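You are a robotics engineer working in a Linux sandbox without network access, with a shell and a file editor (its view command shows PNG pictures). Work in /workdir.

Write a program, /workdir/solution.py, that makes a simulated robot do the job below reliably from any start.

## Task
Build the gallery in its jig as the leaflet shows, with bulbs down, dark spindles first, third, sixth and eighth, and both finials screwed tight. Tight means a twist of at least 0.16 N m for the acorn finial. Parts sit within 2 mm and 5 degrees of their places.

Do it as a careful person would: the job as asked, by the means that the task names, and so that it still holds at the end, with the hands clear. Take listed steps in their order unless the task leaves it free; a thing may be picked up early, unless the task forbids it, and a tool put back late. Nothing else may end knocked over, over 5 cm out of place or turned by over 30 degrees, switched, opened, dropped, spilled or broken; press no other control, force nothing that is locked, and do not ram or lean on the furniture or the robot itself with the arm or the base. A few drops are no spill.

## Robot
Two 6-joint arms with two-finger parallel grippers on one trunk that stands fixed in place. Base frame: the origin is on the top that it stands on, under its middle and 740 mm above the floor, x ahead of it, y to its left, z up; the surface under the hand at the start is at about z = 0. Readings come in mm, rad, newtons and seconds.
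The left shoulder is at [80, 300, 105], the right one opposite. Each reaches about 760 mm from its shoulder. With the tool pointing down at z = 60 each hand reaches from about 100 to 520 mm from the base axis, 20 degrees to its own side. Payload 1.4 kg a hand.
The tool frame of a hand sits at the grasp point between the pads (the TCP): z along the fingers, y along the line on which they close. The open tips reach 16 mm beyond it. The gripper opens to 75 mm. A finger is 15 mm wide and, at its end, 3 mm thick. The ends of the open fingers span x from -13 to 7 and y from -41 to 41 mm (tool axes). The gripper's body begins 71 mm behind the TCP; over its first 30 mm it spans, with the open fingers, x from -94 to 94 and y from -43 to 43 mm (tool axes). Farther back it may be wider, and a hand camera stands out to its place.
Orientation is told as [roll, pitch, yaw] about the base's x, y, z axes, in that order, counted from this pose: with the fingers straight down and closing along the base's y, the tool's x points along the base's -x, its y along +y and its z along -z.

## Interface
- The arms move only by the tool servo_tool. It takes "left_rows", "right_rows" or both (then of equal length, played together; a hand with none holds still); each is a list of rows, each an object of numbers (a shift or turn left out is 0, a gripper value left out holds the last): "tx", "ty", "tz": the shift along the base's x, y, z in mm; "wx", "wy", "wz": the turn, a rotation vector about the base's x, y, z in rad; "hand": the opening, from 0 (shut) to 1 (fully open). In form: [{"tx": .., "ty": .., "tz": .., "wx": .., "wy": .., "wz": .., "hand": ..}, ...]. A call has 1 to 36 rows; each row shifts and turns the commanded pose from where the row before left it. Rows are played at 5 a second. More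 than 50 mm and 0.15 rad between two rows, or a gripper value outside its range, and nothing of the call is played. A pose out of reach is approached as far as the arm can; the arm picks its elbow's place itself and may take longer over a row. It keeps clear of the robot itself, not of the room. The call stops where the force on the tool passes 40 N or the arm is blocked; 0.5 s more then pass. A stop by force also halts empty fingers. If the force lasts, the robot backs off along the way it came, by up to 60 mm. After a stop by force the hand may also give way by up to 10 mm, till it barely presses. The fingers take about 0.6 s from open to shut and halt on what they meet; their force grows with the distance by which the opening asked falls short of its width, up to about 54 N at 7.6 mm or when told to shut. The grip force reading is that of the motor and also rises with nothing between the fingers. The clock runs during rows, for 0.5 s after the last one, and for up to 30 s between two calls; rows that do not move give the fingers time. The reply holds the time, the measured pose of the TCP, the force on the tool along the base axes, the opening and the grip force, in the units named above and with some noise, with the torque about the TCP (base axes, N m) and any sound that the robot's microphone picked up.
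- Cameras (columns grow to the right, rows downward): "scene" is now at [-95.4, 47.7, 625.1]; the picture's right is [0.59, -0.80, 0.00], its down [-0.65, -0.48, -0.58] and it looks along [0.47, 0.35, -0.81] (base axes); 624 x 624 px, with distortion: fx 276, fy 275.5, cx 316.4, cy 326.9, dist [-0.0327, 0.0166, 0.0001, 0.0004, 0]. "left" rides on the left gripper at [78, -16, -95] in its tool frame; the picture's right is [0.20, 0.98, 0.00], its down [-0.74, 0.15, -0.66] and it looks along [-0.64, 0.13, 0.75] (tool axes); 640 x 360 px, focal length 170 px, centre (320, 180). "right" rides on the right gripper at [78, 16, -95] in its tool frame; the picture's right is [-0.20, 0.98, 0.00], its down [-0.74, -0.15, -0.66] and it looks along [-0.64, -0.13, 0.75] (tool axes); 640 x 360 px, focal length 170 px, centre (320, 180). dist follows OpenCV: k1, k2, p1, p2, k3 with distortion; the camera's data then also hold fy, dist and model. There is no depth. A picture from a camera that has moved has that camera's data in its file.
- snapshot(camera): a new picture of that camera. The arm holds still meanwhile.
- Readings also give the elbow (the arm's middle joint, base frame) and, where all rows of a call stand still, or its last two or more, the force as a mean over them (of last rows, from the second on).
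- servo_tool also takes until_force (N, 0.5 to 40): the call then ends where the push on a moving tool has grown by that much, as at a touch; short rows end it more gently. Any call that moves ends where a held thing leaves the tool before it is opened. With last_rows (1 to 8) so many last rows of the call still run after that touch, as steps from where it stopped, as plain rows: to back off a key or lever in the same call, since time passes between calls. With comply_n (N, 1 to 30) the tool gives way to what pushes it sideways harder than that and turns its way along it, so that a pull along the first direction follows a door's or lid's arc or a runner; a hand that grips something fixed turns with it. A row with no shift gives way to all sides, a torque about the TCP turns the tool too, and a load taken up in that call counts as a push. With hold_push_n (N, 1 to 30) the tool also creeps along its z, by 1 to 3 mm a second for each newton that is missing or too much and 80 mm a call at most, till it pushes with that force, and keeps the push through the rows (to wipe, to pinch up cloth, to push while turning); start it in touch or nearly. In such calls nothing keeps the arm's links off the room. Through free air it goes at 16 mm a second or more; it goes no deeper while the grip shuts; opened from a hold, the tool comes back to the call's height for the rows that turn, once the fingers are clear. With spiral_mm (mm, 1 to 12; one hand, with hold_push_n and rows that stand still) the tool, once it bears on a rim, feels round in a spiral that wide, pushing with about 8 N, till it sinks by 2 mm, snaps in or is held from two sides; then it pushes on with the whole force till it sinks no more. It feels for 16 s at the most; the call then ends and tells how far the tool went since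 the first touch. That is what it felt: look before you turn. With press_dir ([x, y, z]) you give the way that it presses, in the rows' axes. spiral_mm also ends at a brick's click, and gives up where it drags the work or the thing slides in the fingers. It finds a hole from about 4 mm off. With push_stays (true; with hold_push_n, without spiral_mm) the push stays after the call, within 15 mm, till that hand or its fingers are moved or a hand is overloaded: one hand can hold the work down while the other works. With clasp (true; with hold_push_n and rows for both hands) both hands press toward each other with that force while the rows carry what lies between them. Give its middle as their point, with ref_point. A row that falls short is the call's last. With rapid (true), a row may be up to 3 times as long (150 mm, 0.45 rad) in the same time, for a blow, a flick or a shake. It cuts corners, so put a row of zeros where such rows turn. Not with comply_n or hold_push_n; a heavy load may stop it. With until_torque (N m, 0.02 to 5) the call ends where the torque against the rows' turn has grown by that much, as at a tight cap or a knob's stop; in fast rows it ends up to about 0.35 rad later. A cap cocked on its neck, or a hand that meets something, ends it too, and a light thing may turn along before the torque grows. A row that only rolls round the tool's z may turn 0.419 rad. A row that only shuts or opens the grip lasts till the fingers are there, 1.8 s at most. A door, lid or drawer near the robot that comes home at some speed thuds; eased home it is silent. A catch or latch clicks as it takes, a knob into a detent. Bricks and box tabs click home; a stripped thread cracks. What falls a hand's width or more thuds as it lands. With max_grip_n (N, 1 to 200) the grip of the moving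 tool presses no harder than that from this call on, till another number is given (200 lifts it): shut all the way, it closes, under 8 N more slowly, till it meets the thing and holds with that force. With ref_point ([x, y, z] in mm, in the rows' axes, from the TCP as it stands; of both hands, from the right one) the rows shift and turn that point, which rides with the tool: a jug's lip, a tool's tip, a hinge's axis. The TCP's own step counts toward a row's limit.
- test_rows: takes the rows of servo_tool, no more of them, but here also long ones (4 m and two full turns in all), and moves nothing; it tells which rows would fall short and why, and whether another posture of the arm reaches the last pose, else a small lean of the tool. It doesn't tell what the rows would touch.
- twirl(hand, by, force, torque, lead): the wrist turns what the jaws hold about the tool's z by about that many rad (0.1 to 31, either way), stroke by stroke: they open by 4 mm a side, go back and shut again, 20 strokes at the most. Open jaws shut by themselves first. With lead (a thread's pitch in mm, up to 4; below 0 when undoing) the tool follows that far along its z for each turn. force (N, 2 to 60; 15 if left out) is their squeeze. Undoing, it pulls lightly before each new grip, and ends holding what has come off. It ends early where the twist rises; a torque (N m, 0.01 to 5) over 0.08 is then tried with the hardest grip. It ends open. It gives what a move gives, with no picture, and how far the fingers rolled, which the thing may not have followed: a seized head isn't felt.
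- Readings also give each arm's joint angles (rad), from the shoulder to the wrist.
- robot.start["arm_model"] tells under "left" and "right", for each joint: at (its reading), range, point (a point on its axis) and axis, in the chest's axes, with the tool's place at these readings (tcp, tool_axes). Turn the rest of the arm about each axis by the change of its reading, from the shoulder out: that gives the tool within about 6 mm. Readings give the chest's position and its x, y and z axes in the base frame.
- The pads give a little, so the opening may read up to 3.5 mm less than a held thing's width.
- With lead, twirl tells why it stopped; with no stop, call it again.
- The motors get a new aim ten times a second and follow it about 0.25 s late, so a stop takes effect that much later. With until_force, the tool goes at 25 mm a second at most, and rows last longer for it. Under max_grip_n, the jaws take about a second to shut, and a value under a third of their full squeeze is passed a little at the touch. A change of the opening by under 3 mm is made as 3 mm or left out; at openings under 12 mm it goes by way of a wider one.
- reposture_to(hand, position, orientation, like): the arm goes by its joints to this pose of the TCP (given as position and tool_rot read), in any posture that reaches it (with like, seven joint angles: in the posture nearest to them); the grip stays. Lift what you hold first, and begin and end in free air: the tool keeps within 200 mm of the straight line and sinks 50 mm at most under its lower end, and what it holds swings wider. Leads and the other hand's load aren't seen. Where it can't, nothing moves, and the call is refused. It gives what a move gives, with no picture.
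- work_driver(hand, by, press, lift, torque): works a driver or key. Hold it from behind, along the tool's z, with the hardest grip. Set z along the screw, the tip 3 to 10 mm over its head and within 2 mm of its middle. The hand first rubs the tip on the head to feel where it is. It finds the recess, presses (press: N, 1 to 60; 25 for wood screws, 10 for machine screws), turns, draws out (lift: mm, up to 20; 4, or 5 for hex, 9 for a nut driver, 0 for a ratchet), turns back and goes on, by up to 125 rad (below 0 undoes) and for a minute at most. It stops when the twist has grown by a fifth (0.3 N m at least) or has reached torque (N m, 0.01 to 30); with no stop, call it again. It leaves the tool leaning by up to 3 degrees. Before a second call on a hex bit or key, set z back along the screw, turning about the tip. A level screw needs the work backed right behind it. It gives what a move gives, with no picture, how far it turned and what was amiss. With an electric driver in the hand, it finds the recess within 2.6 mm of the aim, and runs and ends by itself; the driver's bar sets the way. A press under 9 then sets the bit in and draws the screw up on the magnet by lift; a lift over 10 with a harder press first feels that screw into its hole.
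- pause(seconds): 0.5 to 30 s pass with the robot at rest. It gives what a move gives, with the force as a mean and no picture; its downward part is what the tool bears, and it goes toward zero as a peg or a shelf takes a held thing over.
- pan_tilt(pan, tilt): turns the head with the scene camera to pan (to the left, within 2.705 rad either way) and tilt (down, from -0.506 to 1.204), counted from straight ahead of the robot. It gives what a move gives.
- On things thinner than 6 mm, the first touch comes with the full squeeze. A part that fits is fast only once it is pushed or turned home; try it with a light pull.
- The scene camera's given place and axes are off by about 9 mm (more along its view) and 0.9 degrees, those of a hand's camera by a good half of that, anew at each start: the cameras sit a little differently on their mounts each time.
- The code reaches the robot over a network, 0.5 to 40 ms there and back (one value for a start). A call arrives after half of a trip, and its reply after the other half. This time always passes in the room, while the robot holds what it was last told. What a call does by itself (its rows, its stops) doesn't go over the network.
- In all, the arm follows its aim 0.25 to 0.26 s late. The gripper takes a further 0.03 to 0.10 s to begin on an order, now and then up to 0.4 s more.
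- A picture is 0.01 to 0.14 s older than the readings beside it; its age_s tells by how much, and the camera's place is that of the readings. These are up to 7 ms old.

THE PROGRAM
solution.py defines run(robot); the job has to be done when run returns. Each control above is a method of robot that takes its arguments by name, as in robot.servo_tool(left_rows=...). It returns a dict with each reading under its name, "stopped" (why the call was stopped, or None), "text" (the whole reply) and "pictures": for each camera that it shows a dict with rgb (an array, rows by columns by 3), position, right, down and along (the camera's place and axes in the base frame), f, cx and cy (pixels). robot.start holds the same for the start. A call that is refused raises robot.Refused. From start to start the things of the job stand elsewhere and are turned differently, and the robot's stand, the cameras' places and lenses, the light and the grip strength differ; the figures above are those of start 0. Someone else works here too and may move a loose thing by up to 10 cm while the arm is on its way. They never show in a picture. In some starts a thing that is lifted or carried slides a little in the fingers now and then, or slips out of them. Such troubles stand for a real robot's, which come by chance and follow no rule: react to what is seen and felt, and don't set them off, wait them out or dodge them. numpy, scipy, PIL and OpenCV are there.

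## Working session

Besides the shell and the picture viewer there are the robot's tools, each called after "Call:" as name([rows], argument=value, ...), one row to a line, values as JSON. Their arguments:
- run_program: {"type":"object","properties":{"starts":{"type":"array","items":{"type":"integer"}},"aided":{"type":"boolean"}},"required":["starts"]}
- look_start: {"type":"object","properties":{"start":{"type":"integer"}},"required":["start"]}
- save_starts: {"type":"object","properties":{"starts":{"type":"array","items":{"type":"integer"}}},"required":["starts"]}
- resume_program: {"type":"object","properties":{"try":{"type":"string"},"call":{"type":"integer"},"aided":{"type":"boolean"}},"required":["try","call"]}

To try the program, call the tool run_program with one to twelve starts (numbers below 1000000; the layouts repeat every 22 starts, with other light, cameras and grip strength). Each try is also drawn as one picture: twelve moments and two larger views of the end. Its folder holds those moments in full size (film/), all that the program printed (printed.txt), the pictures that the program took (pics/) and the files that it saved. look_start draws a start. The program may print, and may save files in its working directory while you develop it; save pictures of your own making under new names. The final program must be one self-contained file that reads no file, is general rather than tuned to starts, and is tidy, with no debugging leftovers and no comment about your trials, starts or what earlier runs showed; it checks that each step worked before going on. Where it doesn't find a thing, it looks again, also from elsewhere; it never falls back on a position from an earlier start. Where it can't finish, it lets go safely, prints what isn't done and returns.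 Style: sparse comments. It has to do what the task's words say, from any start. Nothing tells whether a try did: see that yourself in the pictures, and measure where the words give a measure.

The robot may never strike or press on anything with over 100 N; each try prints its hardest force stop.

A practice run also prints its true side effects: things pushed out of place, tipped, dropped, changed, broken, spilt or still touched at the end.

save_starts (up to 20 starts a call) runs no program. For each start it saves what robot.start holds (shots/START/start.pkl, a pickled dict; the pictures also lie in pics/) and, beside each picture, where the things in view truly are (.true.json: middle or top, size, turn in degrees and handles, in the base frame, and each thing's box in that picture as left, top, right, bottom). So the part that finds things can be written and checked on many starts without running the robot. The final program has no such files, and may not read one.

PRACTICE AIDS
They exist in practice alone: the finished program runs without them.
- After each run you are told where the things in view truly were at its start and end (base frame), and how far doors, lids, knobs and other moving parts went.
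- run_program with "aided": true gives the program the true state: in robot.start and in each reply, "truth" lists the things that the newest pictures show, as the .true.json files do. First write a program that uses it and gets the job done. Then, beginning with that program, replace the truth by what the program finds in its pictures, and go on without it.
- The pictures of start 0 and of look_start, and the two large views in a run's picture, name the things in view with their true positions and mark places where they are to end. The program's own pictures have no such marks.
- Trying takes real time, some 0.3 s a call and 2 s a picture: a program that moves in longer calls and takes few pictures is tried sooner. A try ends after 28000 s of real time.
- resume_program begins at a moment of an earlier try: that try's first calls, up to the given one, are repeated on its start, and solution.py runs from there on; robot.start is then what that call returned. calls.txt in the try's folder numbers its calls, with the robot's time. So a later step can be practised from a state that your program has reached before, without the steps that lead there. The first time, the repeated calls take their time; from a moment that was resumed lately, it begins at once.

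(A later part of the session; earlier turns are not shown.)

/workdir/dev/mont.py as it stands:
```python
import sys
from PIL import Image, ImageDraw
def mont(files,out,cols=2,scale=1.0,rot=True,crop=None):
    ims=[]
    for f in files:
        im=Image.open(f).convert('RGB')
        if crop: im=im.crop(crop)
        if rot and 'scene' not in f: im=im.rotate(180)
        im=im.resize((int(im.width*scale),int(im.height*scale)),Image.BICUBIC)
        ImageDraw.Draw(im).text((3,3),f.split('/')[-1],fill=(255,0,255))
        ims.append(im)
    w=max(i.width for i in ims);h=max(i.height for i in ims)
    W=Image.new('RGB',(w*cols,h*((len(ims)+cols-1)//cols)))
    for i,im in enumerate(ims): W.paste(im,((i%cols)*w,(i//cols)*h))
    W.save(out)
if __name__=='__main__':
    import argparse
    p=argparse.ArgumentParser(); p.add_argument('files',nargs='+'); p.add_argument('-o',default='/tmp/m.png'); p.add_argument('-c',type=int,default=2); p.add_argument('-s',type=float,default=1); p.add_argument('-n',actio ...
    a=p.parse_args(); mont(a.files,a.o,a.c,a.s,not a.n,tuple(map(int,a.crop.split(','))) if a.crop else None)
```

View /tmp/m1.png

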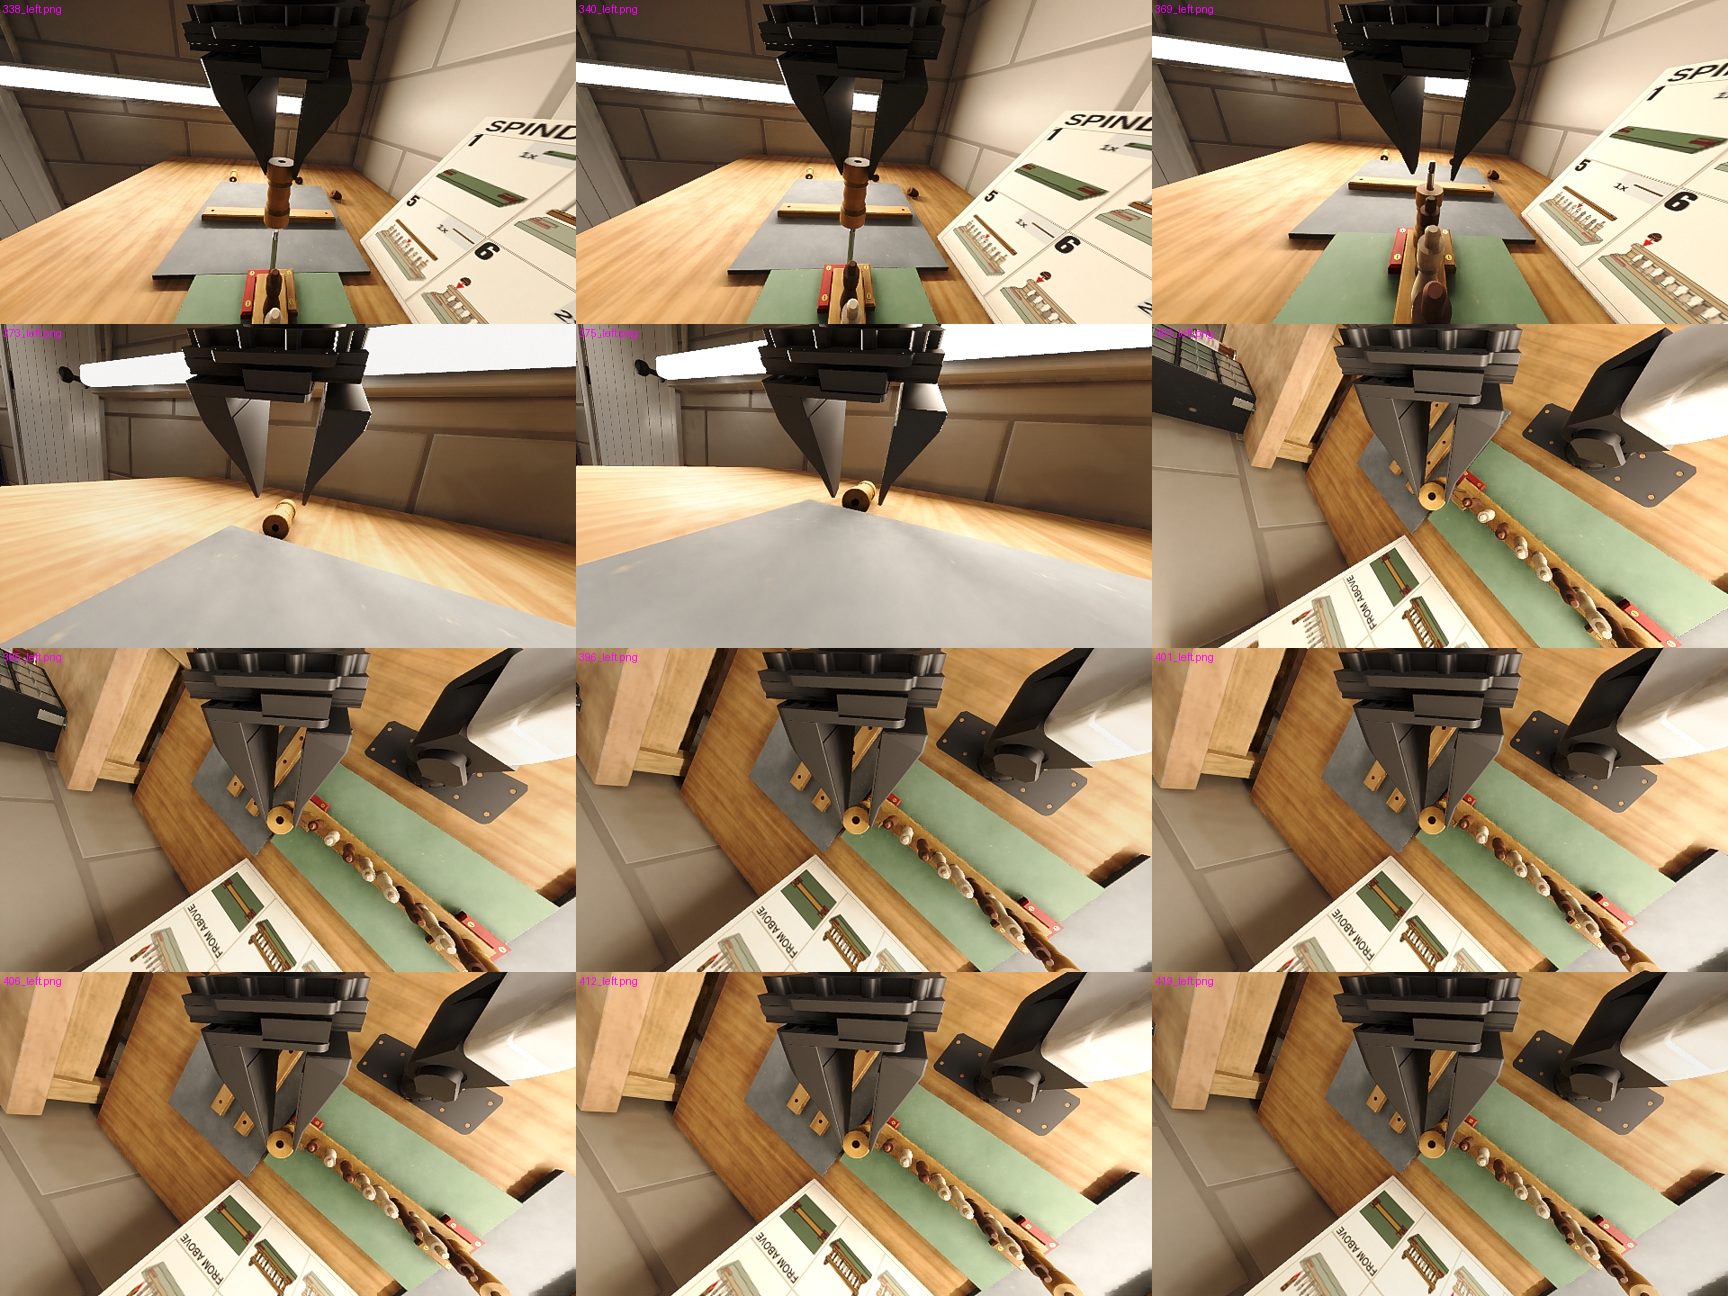

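View /tmp/m2.png

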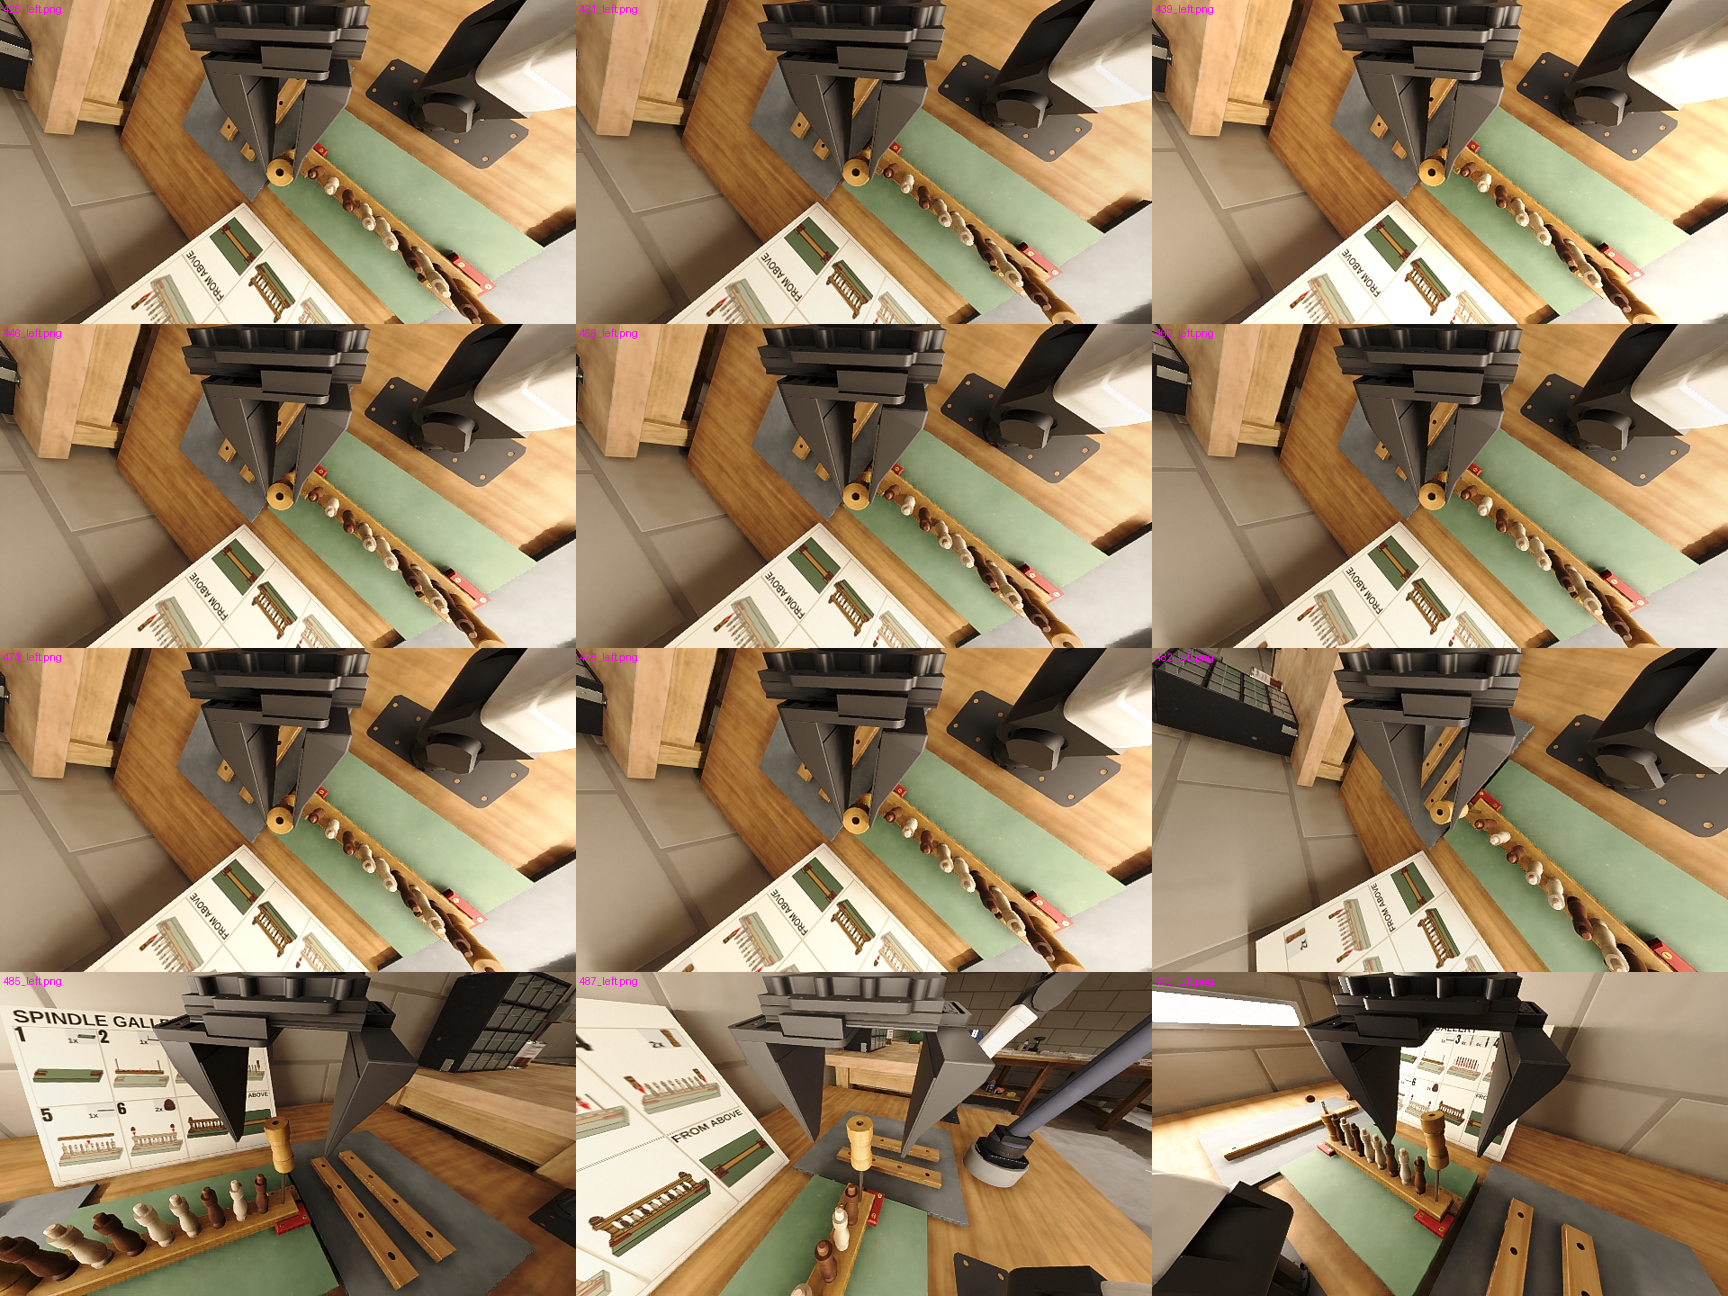

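```bash
cd /workdir && P=runs/040_start315/pics; python dev/mont.py $(for n in 493 496 499 501 503 505 507 510 514 517 519 521; do echo $P/${n}_left.png; done) -c 3 -s 0.9 -o /tmp/m1.png; python dev/mont.py $(for n in 524 528 530 532 535 537 539 542 544 546 548 550; do echo $P/${n}_left.png; done) -c 3 -s 0.9 -o /tmp/m2.png; sed -n 350,450p runs/040_start315/calls.txt | tr '\n' ';' | fold -w 200
```

```text
350 490.9 s servo_tool;351 490.9 s snapshot;352 492.4 s servo_tool;353 492.4 s snapshot;354 493.4 s servo_tool;355 494.1 s servo_tool;356 495.4 s servo_tool;357 496.8 s servo_tool;358 497.7 s servo_to
ol;359 498.6 s servo_tool;360 499.9 s servo_tool;361 501.1 s servo_tool;362 502.0 s servo_tool;363 503.7 s servo_tool;364 503.7 s snapshot;365 505.2 s servo_tool;366 506.1 s servo_tool;367 507.1 s ser
vo_tool;368 508.6 s servo_tool;369 508.6 s snapshot;370 510.1 s servo_tool;371 511.0 s servo_tool;372 511.9 s servo_tool;373 513.5 s servo_tool;374 513.5 s snapshot;375 515.1 s servo_tool;376 516.0 s 
servo_tool;377 517.0 s servo_tool;378 518.5 s servo_tool;379 518.5 s snapshot;380 520.2 s servo_tool;381 521.1 s servo_tool;382 522.0 s servo_tool;383 523.6 s servo_tool;384 524.7 s servo_tool;385 525
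.6 s servo_tool;386 525.6 s snapshot;387 527.5 s servo_tool;388 528.4 s servo_tool;389 529.3 s servo_tool;390 530.9 s servo_tool;391 532.0 s servo_tool;392 532.9 s servo_tool;393 532.9 s snapshot;394 
534.8 s servo_tool;395 535.8 s servo_tool;396 536.7 s servo_tool;397 538.2 s servo_tool;398 538.2 s snapshot;399 539.9 s servo_tool;400 540.8 s servo_tool;401 541.8 s servo_tool;402 543.3 s servo_tool
;403 544.4 s servo_tool;404 545.3 s servo_tool;405 545.4 s snapshot;406 547.4 s servo_tool;407 548.3 s servo_tool;408 549.3 s servo_tool;409 550.8 s servo_tool;410 551.9 s servo_tool;411 552.8 s servo
_tool;412 552.9 s snapshot;413 555.1 s servo_tool;414 556.1 s servo_tool;415 557.0 s servo_tool;416 558.3 s servo_tool;417 559.4 s servo_tool;418 560.4 s servo_tool;419 562.1 s servo_tool;420 563.0 s 
servo_tool;421 564.0 s servo_tool;422 564.0 s snapshot;423 566.0 s servo_tool;424 566.9 s servo_tool;425 568.3 s servo_tool;426 569.4 s servo_tool;427 570.4 s servo_tool;428 570.4 s snapshot;429 572.6
 s servo_tool;430 573.6 s servo_tool;431 574.5 s servo_tool;432 575.8 s servo_tool;433 576.7 s servo_tool;434 577.8 s servo_tool;435 579.3 s servo_tool;436 579.3 s snapshot;437 580.8 s servo_tool;438 
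581.7 s servo_tool;439 582.6 s servo_tool;440 584.2 s servo_tool;441 585.4 s servo_tool;442 586.3 s servo_tool;443 586.3 s snapshot;444 588.0 s servo_tool;445 589.3 s servo_tool;446 590.6 s servo_tool
;447 590.6 s snapshot;448 595.0 s servo_tool;449 596.1 s servo_tool;450 596.1 s snapshot;
```

View /tmp/m1.png

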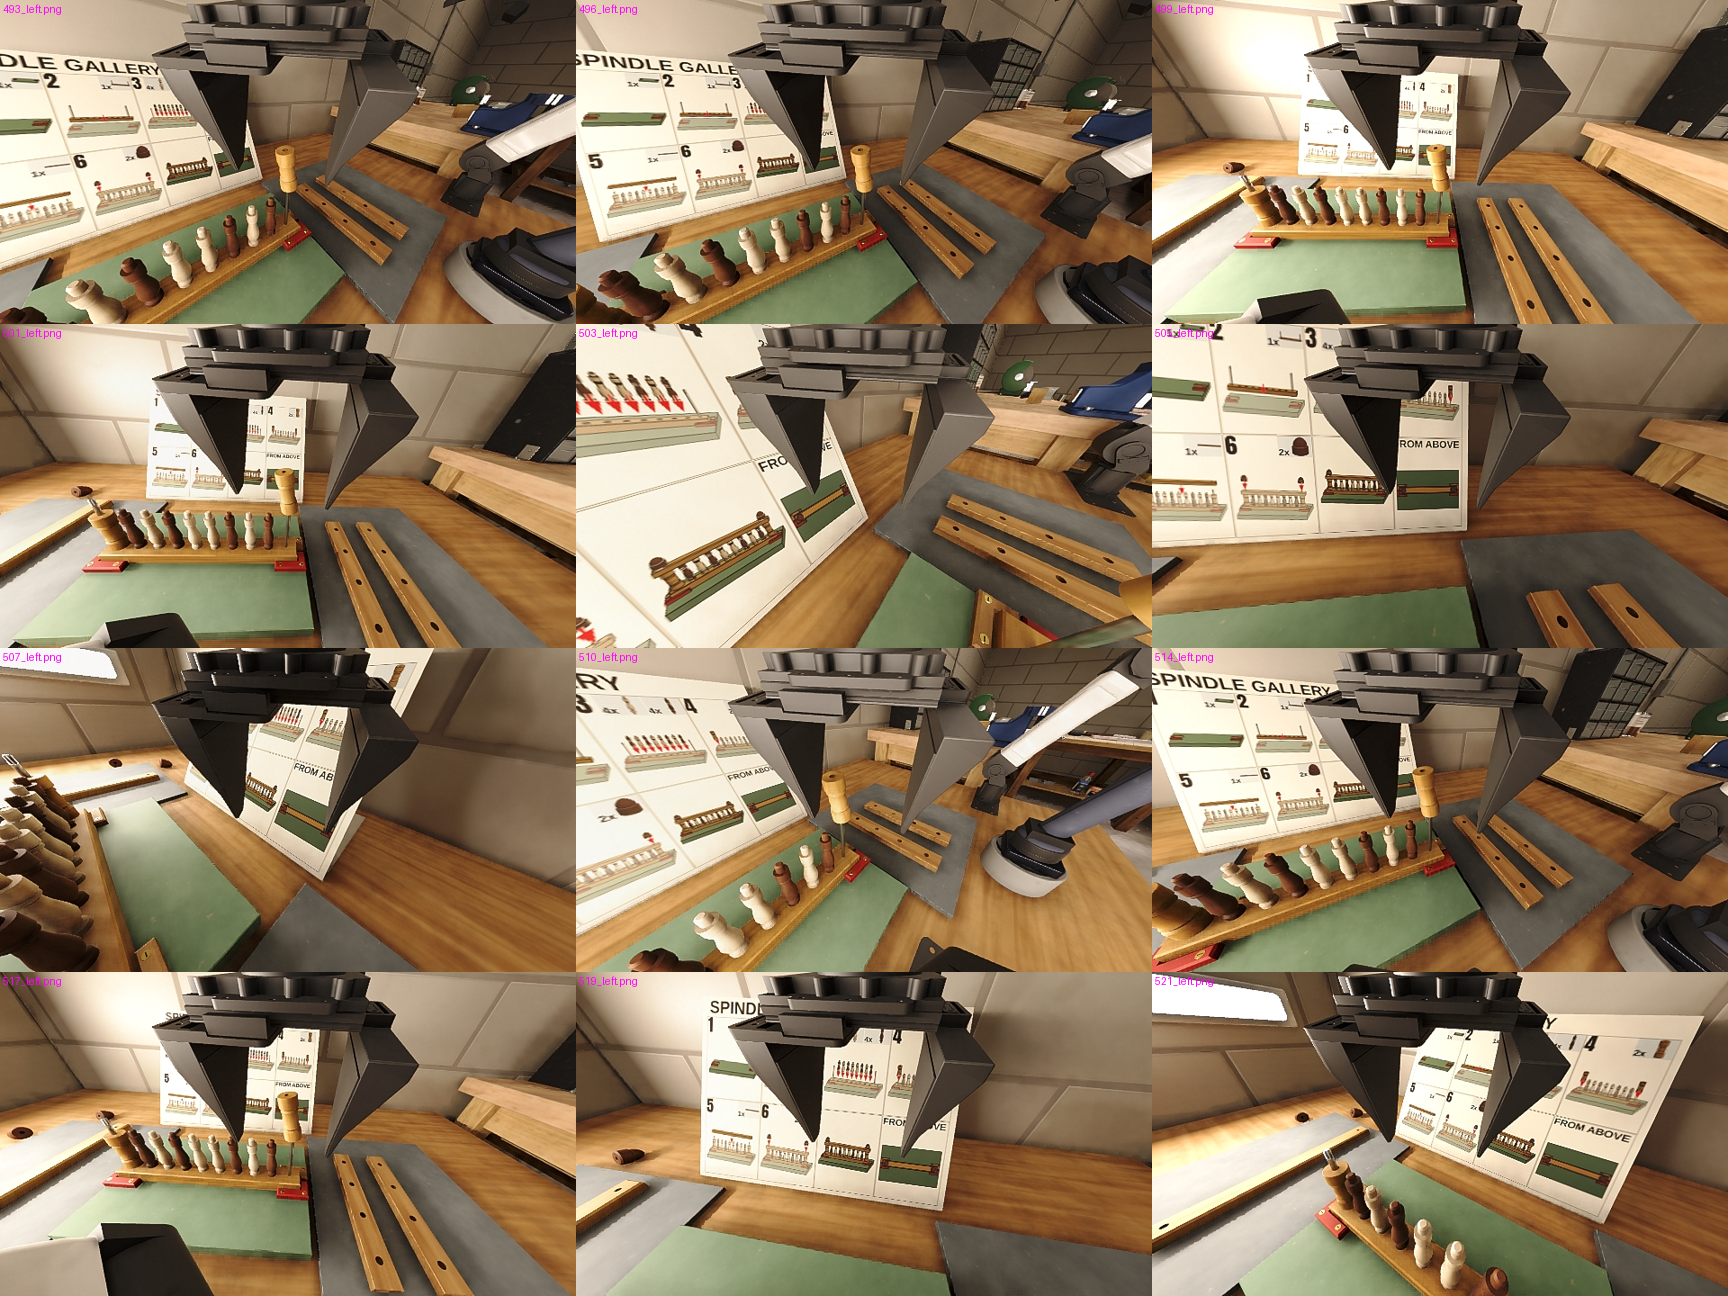

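View /tmp/m2.png

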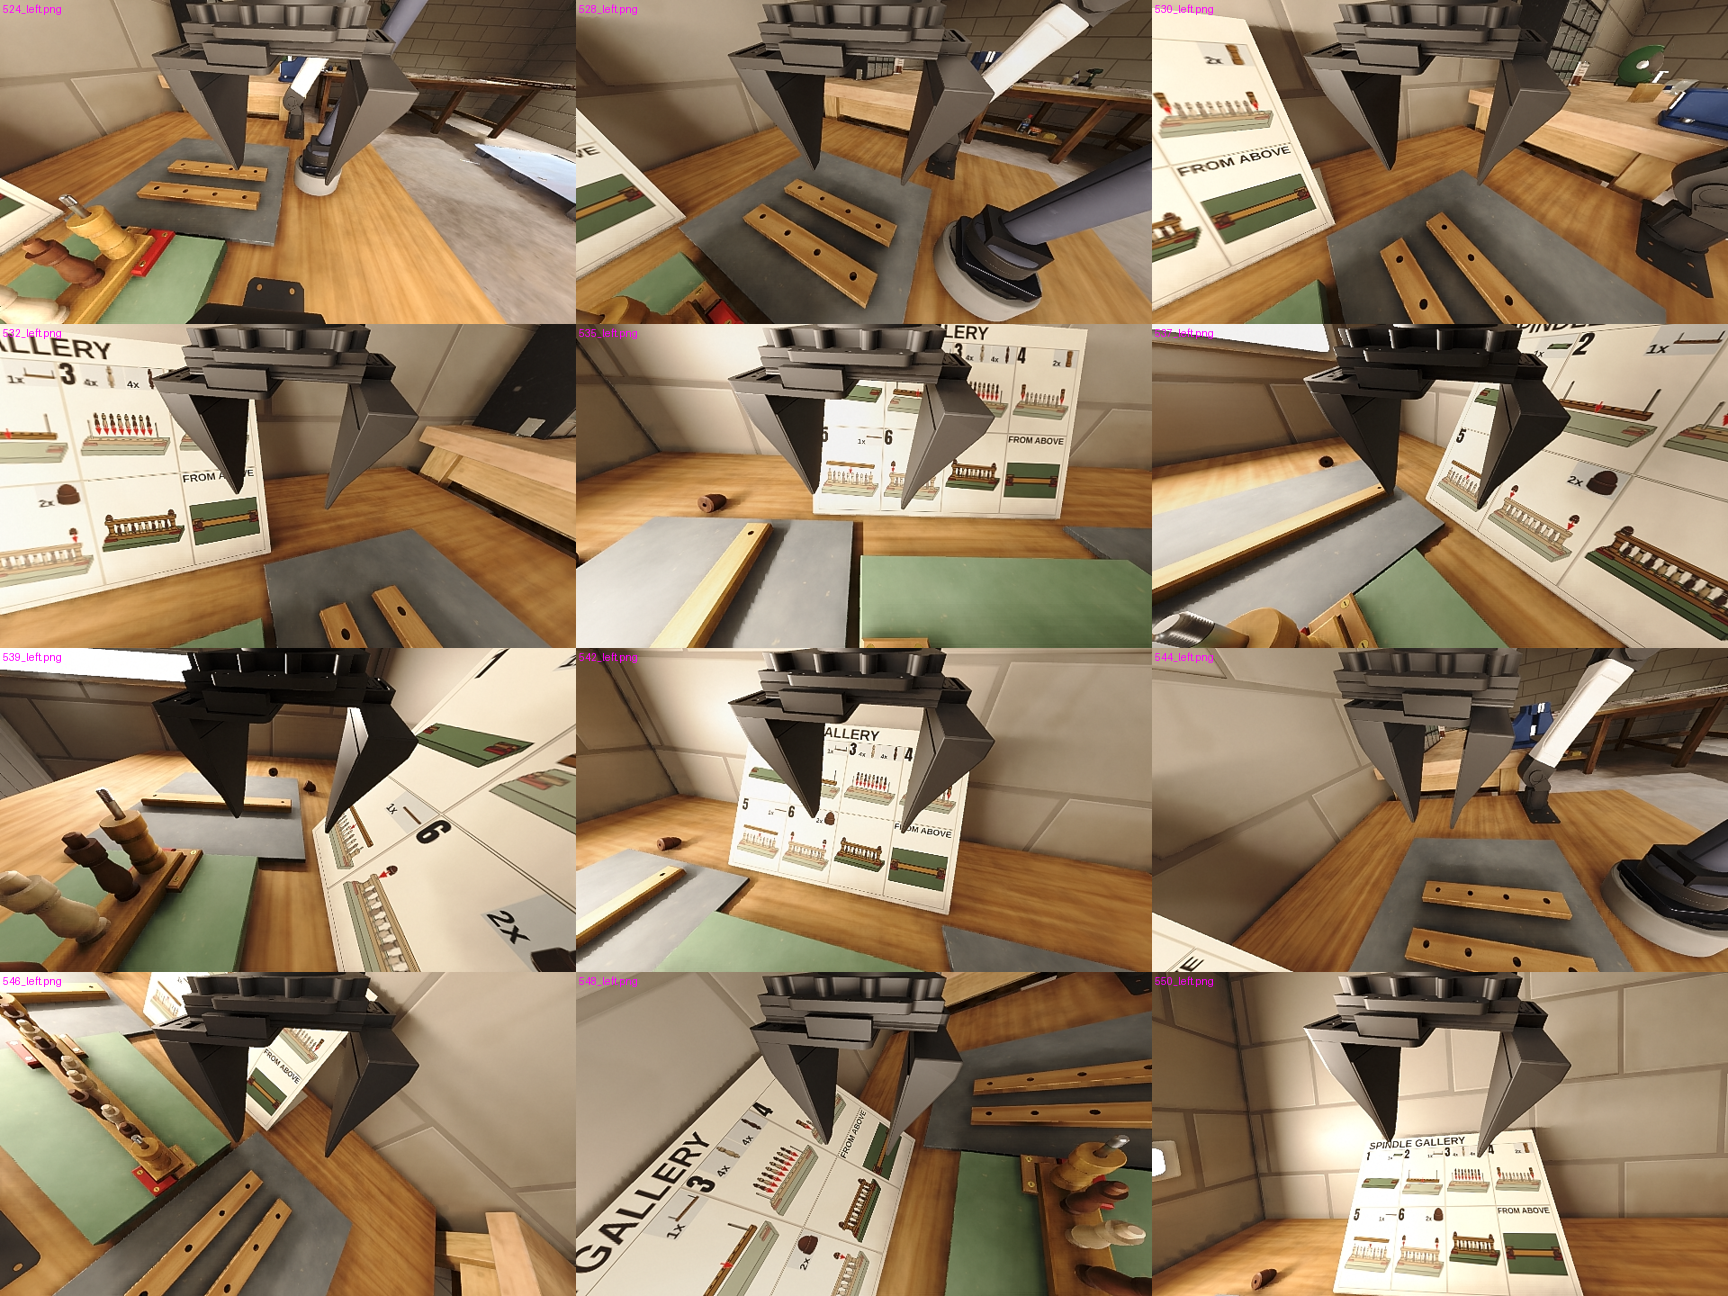

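```bash
cd /workdir && P=runs/040_start315/pics; python dev/mont.py $(for n in 567 570 573 575 577 579 581 583 585 588 590 592; do echo $P/${n}_left.png; done) -c 3 -s 0.9 -o /tmp/m1.png; python dev/mont.py $(for n in 724 728 731 735 738 742 745 748 752 755 758 763; do echo $P/${n}_left.png; done) -c 3 -s 0.9 -o /tmp/m2.png; cat src/g_search.py
```

```text
# ---------------------------------------------------------------- finding things in pictures

TABLE, REACH = np.array([(-60, -330), (740, 920)]), 670
LEVELS = {'board': BOARD_TOP, 'stand': BOARD_TOP, 'jig': JIG_TOP}
SMALL = ('spindle', 'post', 'finial')


def lying(tilt, radius, middle):
    return pose(Z * radius) @ spin(Y * tilt) @ pose(Z * -middle)


# How things rest: a small one on whatever is under it, a large one above the table.
RESTS = {'spindle': [lying(0, 39, 39), lying(1.59, 7.7, 39)],
         'post': [lying(0, 30, 30), lying(1.57, 11.7, 30)],
         'finial': [lying(0, 14, 14), lying(1.57, 13.7, 14), lying(1.91, 12.9, 14)],
         'foot rail': [pose(), pose(Z * BOARD_TOP)], 'top rail': [pose(), pose(Z * BOARD_TOP)]}


def on_table(points):
    near = norm(np.c_[points[:, 0], np.abs(points[:, 1])] - base_of(1)[:2]) < REACH
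    return near & (np.abs(points[:, :2] - TABLE.mean(0)) < np.ptp(TABLE, axis=0) / 2).all(1)


def around(spot, radius):
    return lambda points: norm(points[:, :2] - spot[:2]) < radius


def level(things, points):
    """The height of the table, or of the board or jig on it, under these points."""
    z = np.zeros(len(points))
    for thing in things:
        if thing.kind in LEVELS:
            inside = np.abs(carry(inv(thing.T), points * [1, 1, 0]))[:, :2] < thing.shape.boxes[0][1, :2]
            z[inside.all(1)] = LEVELS[thing.kind]
    return z


def corners(T, solid, grow):
    drum = [(np.cos(a), np.sin(a), z) for a in np.arange(8) * np.pi / 4 for z in (-1, 1)]
    return carry(T, solid[:3] + (solid[3:6] + grow) * np.array(drum if solid[6] else list(product((-1, 1), repeat=3))))


def mask_known(view, things):
    """Hides the robot and the known things from a search, but not what stands on them."""
    known = np.zeros_like(view.mask)
    for thing in sorted(things, key=lambda t: t.kind not in LEVELS):
        for k, solid in enumerate(thing.shape.solids):
            view.paint(known, corners(thing.T, solid, 2.5), 1)
            if k == 0 and thing.kind in LEVELS:
                view.paint(known, corners(thing.T, solid, -3)[1::2] + 3 * Z, 0)
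    for solid in FRAME:
        view.paint(known, corners(pose(), solid, 6), 1)
    view.mask, view.maps = view.mask | known, {}


def tone(views, point):
    """Brightness, redness and yellowness at a point, as most views show them."""
    tones = [view.sample(view.tones, view.project(point)[0][None, None])[0, 0]
             for view in views if view.shows(*view.project(point))]
    return np.median([(t[0], t[1] / t[0], t[2] / t[0]) for t in tones] or [(0, 0, 0)], axis=0)


def roundness(shape, poses, views, ends=np.maximum):
    """How much better the form of a turned part explains the light and shade at each pose than beyond its ends."""
    shares = []
    for slide in np.array([0, -1.5, 1.5]) * shape.radius:
        slid, spread, total = poses @ pose(Z * slide), 0, 0
        for view in views:
            sums = view.moments(shape, slid)
            means, weight = sums[:, 0, 1:], sums[:, 0, 0]
            spread = spread + sums[:, 1:, 1:] - means[:, None] * means[..., None] / (weight[:, None, None] + 1e-6)
            total = total + weight
        light = np.linalg.solve(spread[:, :3, :3] + 0.1 * EYE, spread[:, :3, 3:])[..., 0]
        shares.append(dot(light, spread[:, :3, 3]) / (spread[:, 3, 3] + 0.02 * total + 0.1))
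    return shares[0] - ends(*shares[1:])


def blob_seeds(views, things, rests, wanted, rng):
    """Rows (x, y, yaw, rest, rise, pitch) around the spots where edges of all directions gather."""
    x, y = np.meshgrid(*(np.arange(lo, hi, 5) for lo, hi in TABLE.T))
    points = np.c_[x.ravel(), y.ravel(), np.zeros(x.size)]
    points[:, 2] = level(things, points) + 18
    got, seen = 0, 0
    for view in views:
        pixels, depth = view.project(points)
        shown = view.shows(pixels, depth)
        got, seen = got + shown * np.sort(view.edge_map(5)[:, view.index(pixels)], 0)[:5].mean(0), seen + shown
    lively = (got / (seen + 0.5) * wanted(points)).astype(np.float32)
    peaks = np.nonzero((lively > 0) & (lively == cv2.dilate(lively.reshape(x.shape), np.ones((7, 7))).ravel()))[0]
    if not len(peaks):
        return np.zeros((0, 6))
    count = min(50000, 8000 * len(peaks))
    spots = points[rng.choice(peaks[np.argsort(-lively[peaks])[:30]], count), :2] + rng.normal(size=(count, 2)) * 14
    propped = (rng.random((count, 1)) < 0.3) * rng.normal((4, 0), (4, 0.3), (count, 2))
    return np.c_[spots, rng.uniform(-np.pi, np.pi, count), rng.integers(len(rests), size=count), propped]


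def line_seeds(views, shape, rests, wanted, rng):
    """Such rows that each lay a level edge of the shape on an edge in a picture."""
    marks, rows = shape.marks[(np.abs(shape.marks[:, 5]) < 0.01) & (shape.marks[:, 12] == Shape.CREASE)], []
    for view in views:
        strength, angle = view.lines()
        row, column = np.nonzero(strength > 0.5)
        k = rng.choice(np.arange(len(row)), 150000 // len(views) * (len(row) > 0))
        mark, rest = rng.choice(marks, len(k)), rng.integers(len(rests), size=len(k))
        pixels, normal, z = np.c_[column[k], row[k]], angle[row[k], column[k]], mark[:, 2] + rests[rest, 2, 3]
        a, b = view.onto(pixels, z), view.onto(pixels + np.c_[-np.sin(normal), np.cos(normal)], z)
        yaw = heading((b - a).T) - heading(mark[:, 3:5].T) + np.pi * rng.integers(2, size=len(k))
        origin = a[:, :2] @ [1, 1j] - mark[:, :2] @ [1, 1j] * np.exp(1j * yaw)
        rows.append(np.c_[origin.real, origin.imag, yaw, rest, np.zeros((len(k), 2))])
    rows = np.vstack(rows)
    return rng.permutation(rows[on_table(rows) & wanted(rows)])[:40000]


def search(kind, views, things, wanted, rng, ends=np.maximum):
    """Where a shape's edges fit the views, the best first: merit, pose and its doubt. wanted tells where to seek."""
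    shape, rests, small = SHAPES[kind], np.array(RESTS.get(kind, [pose()])), kind in SMALL

    def posed(rows):
        x, y, yaw, rest, rise, pitch = rows.T
        c, s, cp, sp = np.cos(yaw), np.sin(yaw), np.cos(pitch), np.sin(pitch)
        rest = rests[rest.astype(int)]
        R = np.moveaxis([[c * cp, -s, c * sp], [s * cp, c, s * sp], [-sp, 0 * c, cp]], 2, 0)
        T, middle = rest.copy(), rest[:, :3] @ np.r_[shape.middle, 1] * small
        T[:, :3, 3] -= middle
        T[:, :3] = R @ T[:, :3]
        T[:, :3, 3] += middle + np.c_[x, y, rise + level(things, rows[:, :3]) * small]
        return T

    def merit(rows, blur, edges, shaded=small):
        poses, every = posed(rows), max(1, shape.count // edges)
        got, seen = sum(view.merit(shape, poses, blur, every) for view in views)
        value = got / (seen + 0.2) + (0.45 * roundness(shape, poses, views, ends) if shaded else 0)
        return value * np.where(rows[:, 5] == 0, 1, 0.88) * wanted(rows)

    rows = blob_seeds(views, things, rests, wanted, rng) if small else line_seeds(views, shape, rests, wanted, rng)
    if not len(rows):
        return []
    rows = rows[np.argsort(-merit(rows, 2 if small else 3, 70, False))[:8000]]
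    rows = rows[np.argsort(-merit(rows, 2, 70))] if small else rows
    for keep, blur, mm in ((500, 2, 5), (250, 2, 4), (120, 2, 3), (70, 1, 2), (40, 1, 1.5), (30, 1, 1), (30, 1, 0.6)):
        rows = rows[:10 * keep]
        cells = np.c_[rows[:, :2] // 14, rows[:, 3], rows[:, 5] == 0, np.round(posed(rows)[:, :2, 2 * small] / 0.7)]
        rows = rows[np.sort(np.unique(cells, axis=0, return_index=True)[1])][:keep]
        steps = rng.normal(size=(len(rows), 24, 6)) * [1, 1, 1 / shape.radius, 0, 0.6, 0.03] * rng.choice((0.4, 1, 3), (24, 1))
        steps[rows[:, 5] == 0, :, 4:] = 0
        if not small:
            steps[:, 16:] = 10 * steps[:, 16:, :1] * np.c_[np.cos(rows[:, 2]), np.sin(rows[:, 2]), 0 * rows[:, :4]][:, None]
        steps[:, 0] = 0
        tries = rows[:, None] + mm * steps
        merits = merit(tries.reshape(-1, 6), blur, 70 if keep > 70 else 200).reshape(len(rows), -1)
        order = np.argsort(-merits.max(1))
        rows = tries[order, merits.argmax(1)[order]]
    room, inner, found = Room(things), shape.middle + (shape.cloud[::3] - shape.middle) * 0.8, []
    for value, row, T in zip(merits.max(1)[order], rows, posed(rows)):
        _, red, yellow = tone(views, carry(T, shape.middle))
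        if value > 0.1 and (kind != 'finial' or yellow > 0.12 and red > 0.3) and room.clearance(carry(T, inner)) > -1:
            found.append((value, T, resting(shape, T, 3, row[5] != 0) if small else doubt(4, 0.2, 0.001, 0.02)))
    return found


def resting(shape, T, mm, propped=False):
    """The doubt in the pose of a turned part that rests within some mm of T."""
    R, flat_out = T[:3, :3], lean(T) > 0.8
    angles = (0.15, 0.15) if propped else (0.12, 0.08 if shape is SHAPES['finial'] else 0.02) if flat_out else (0.01, 0.01)
    M = lever(-R @ shape.middle) @ np.block([[EYE, 0 * EYE], [0 * EYE, R]])
    return M @ np.diag(np.array([mm, mm, 2.5 if propped else 0.4, *angles, 1e-4]) ** 2) @ M.T
```

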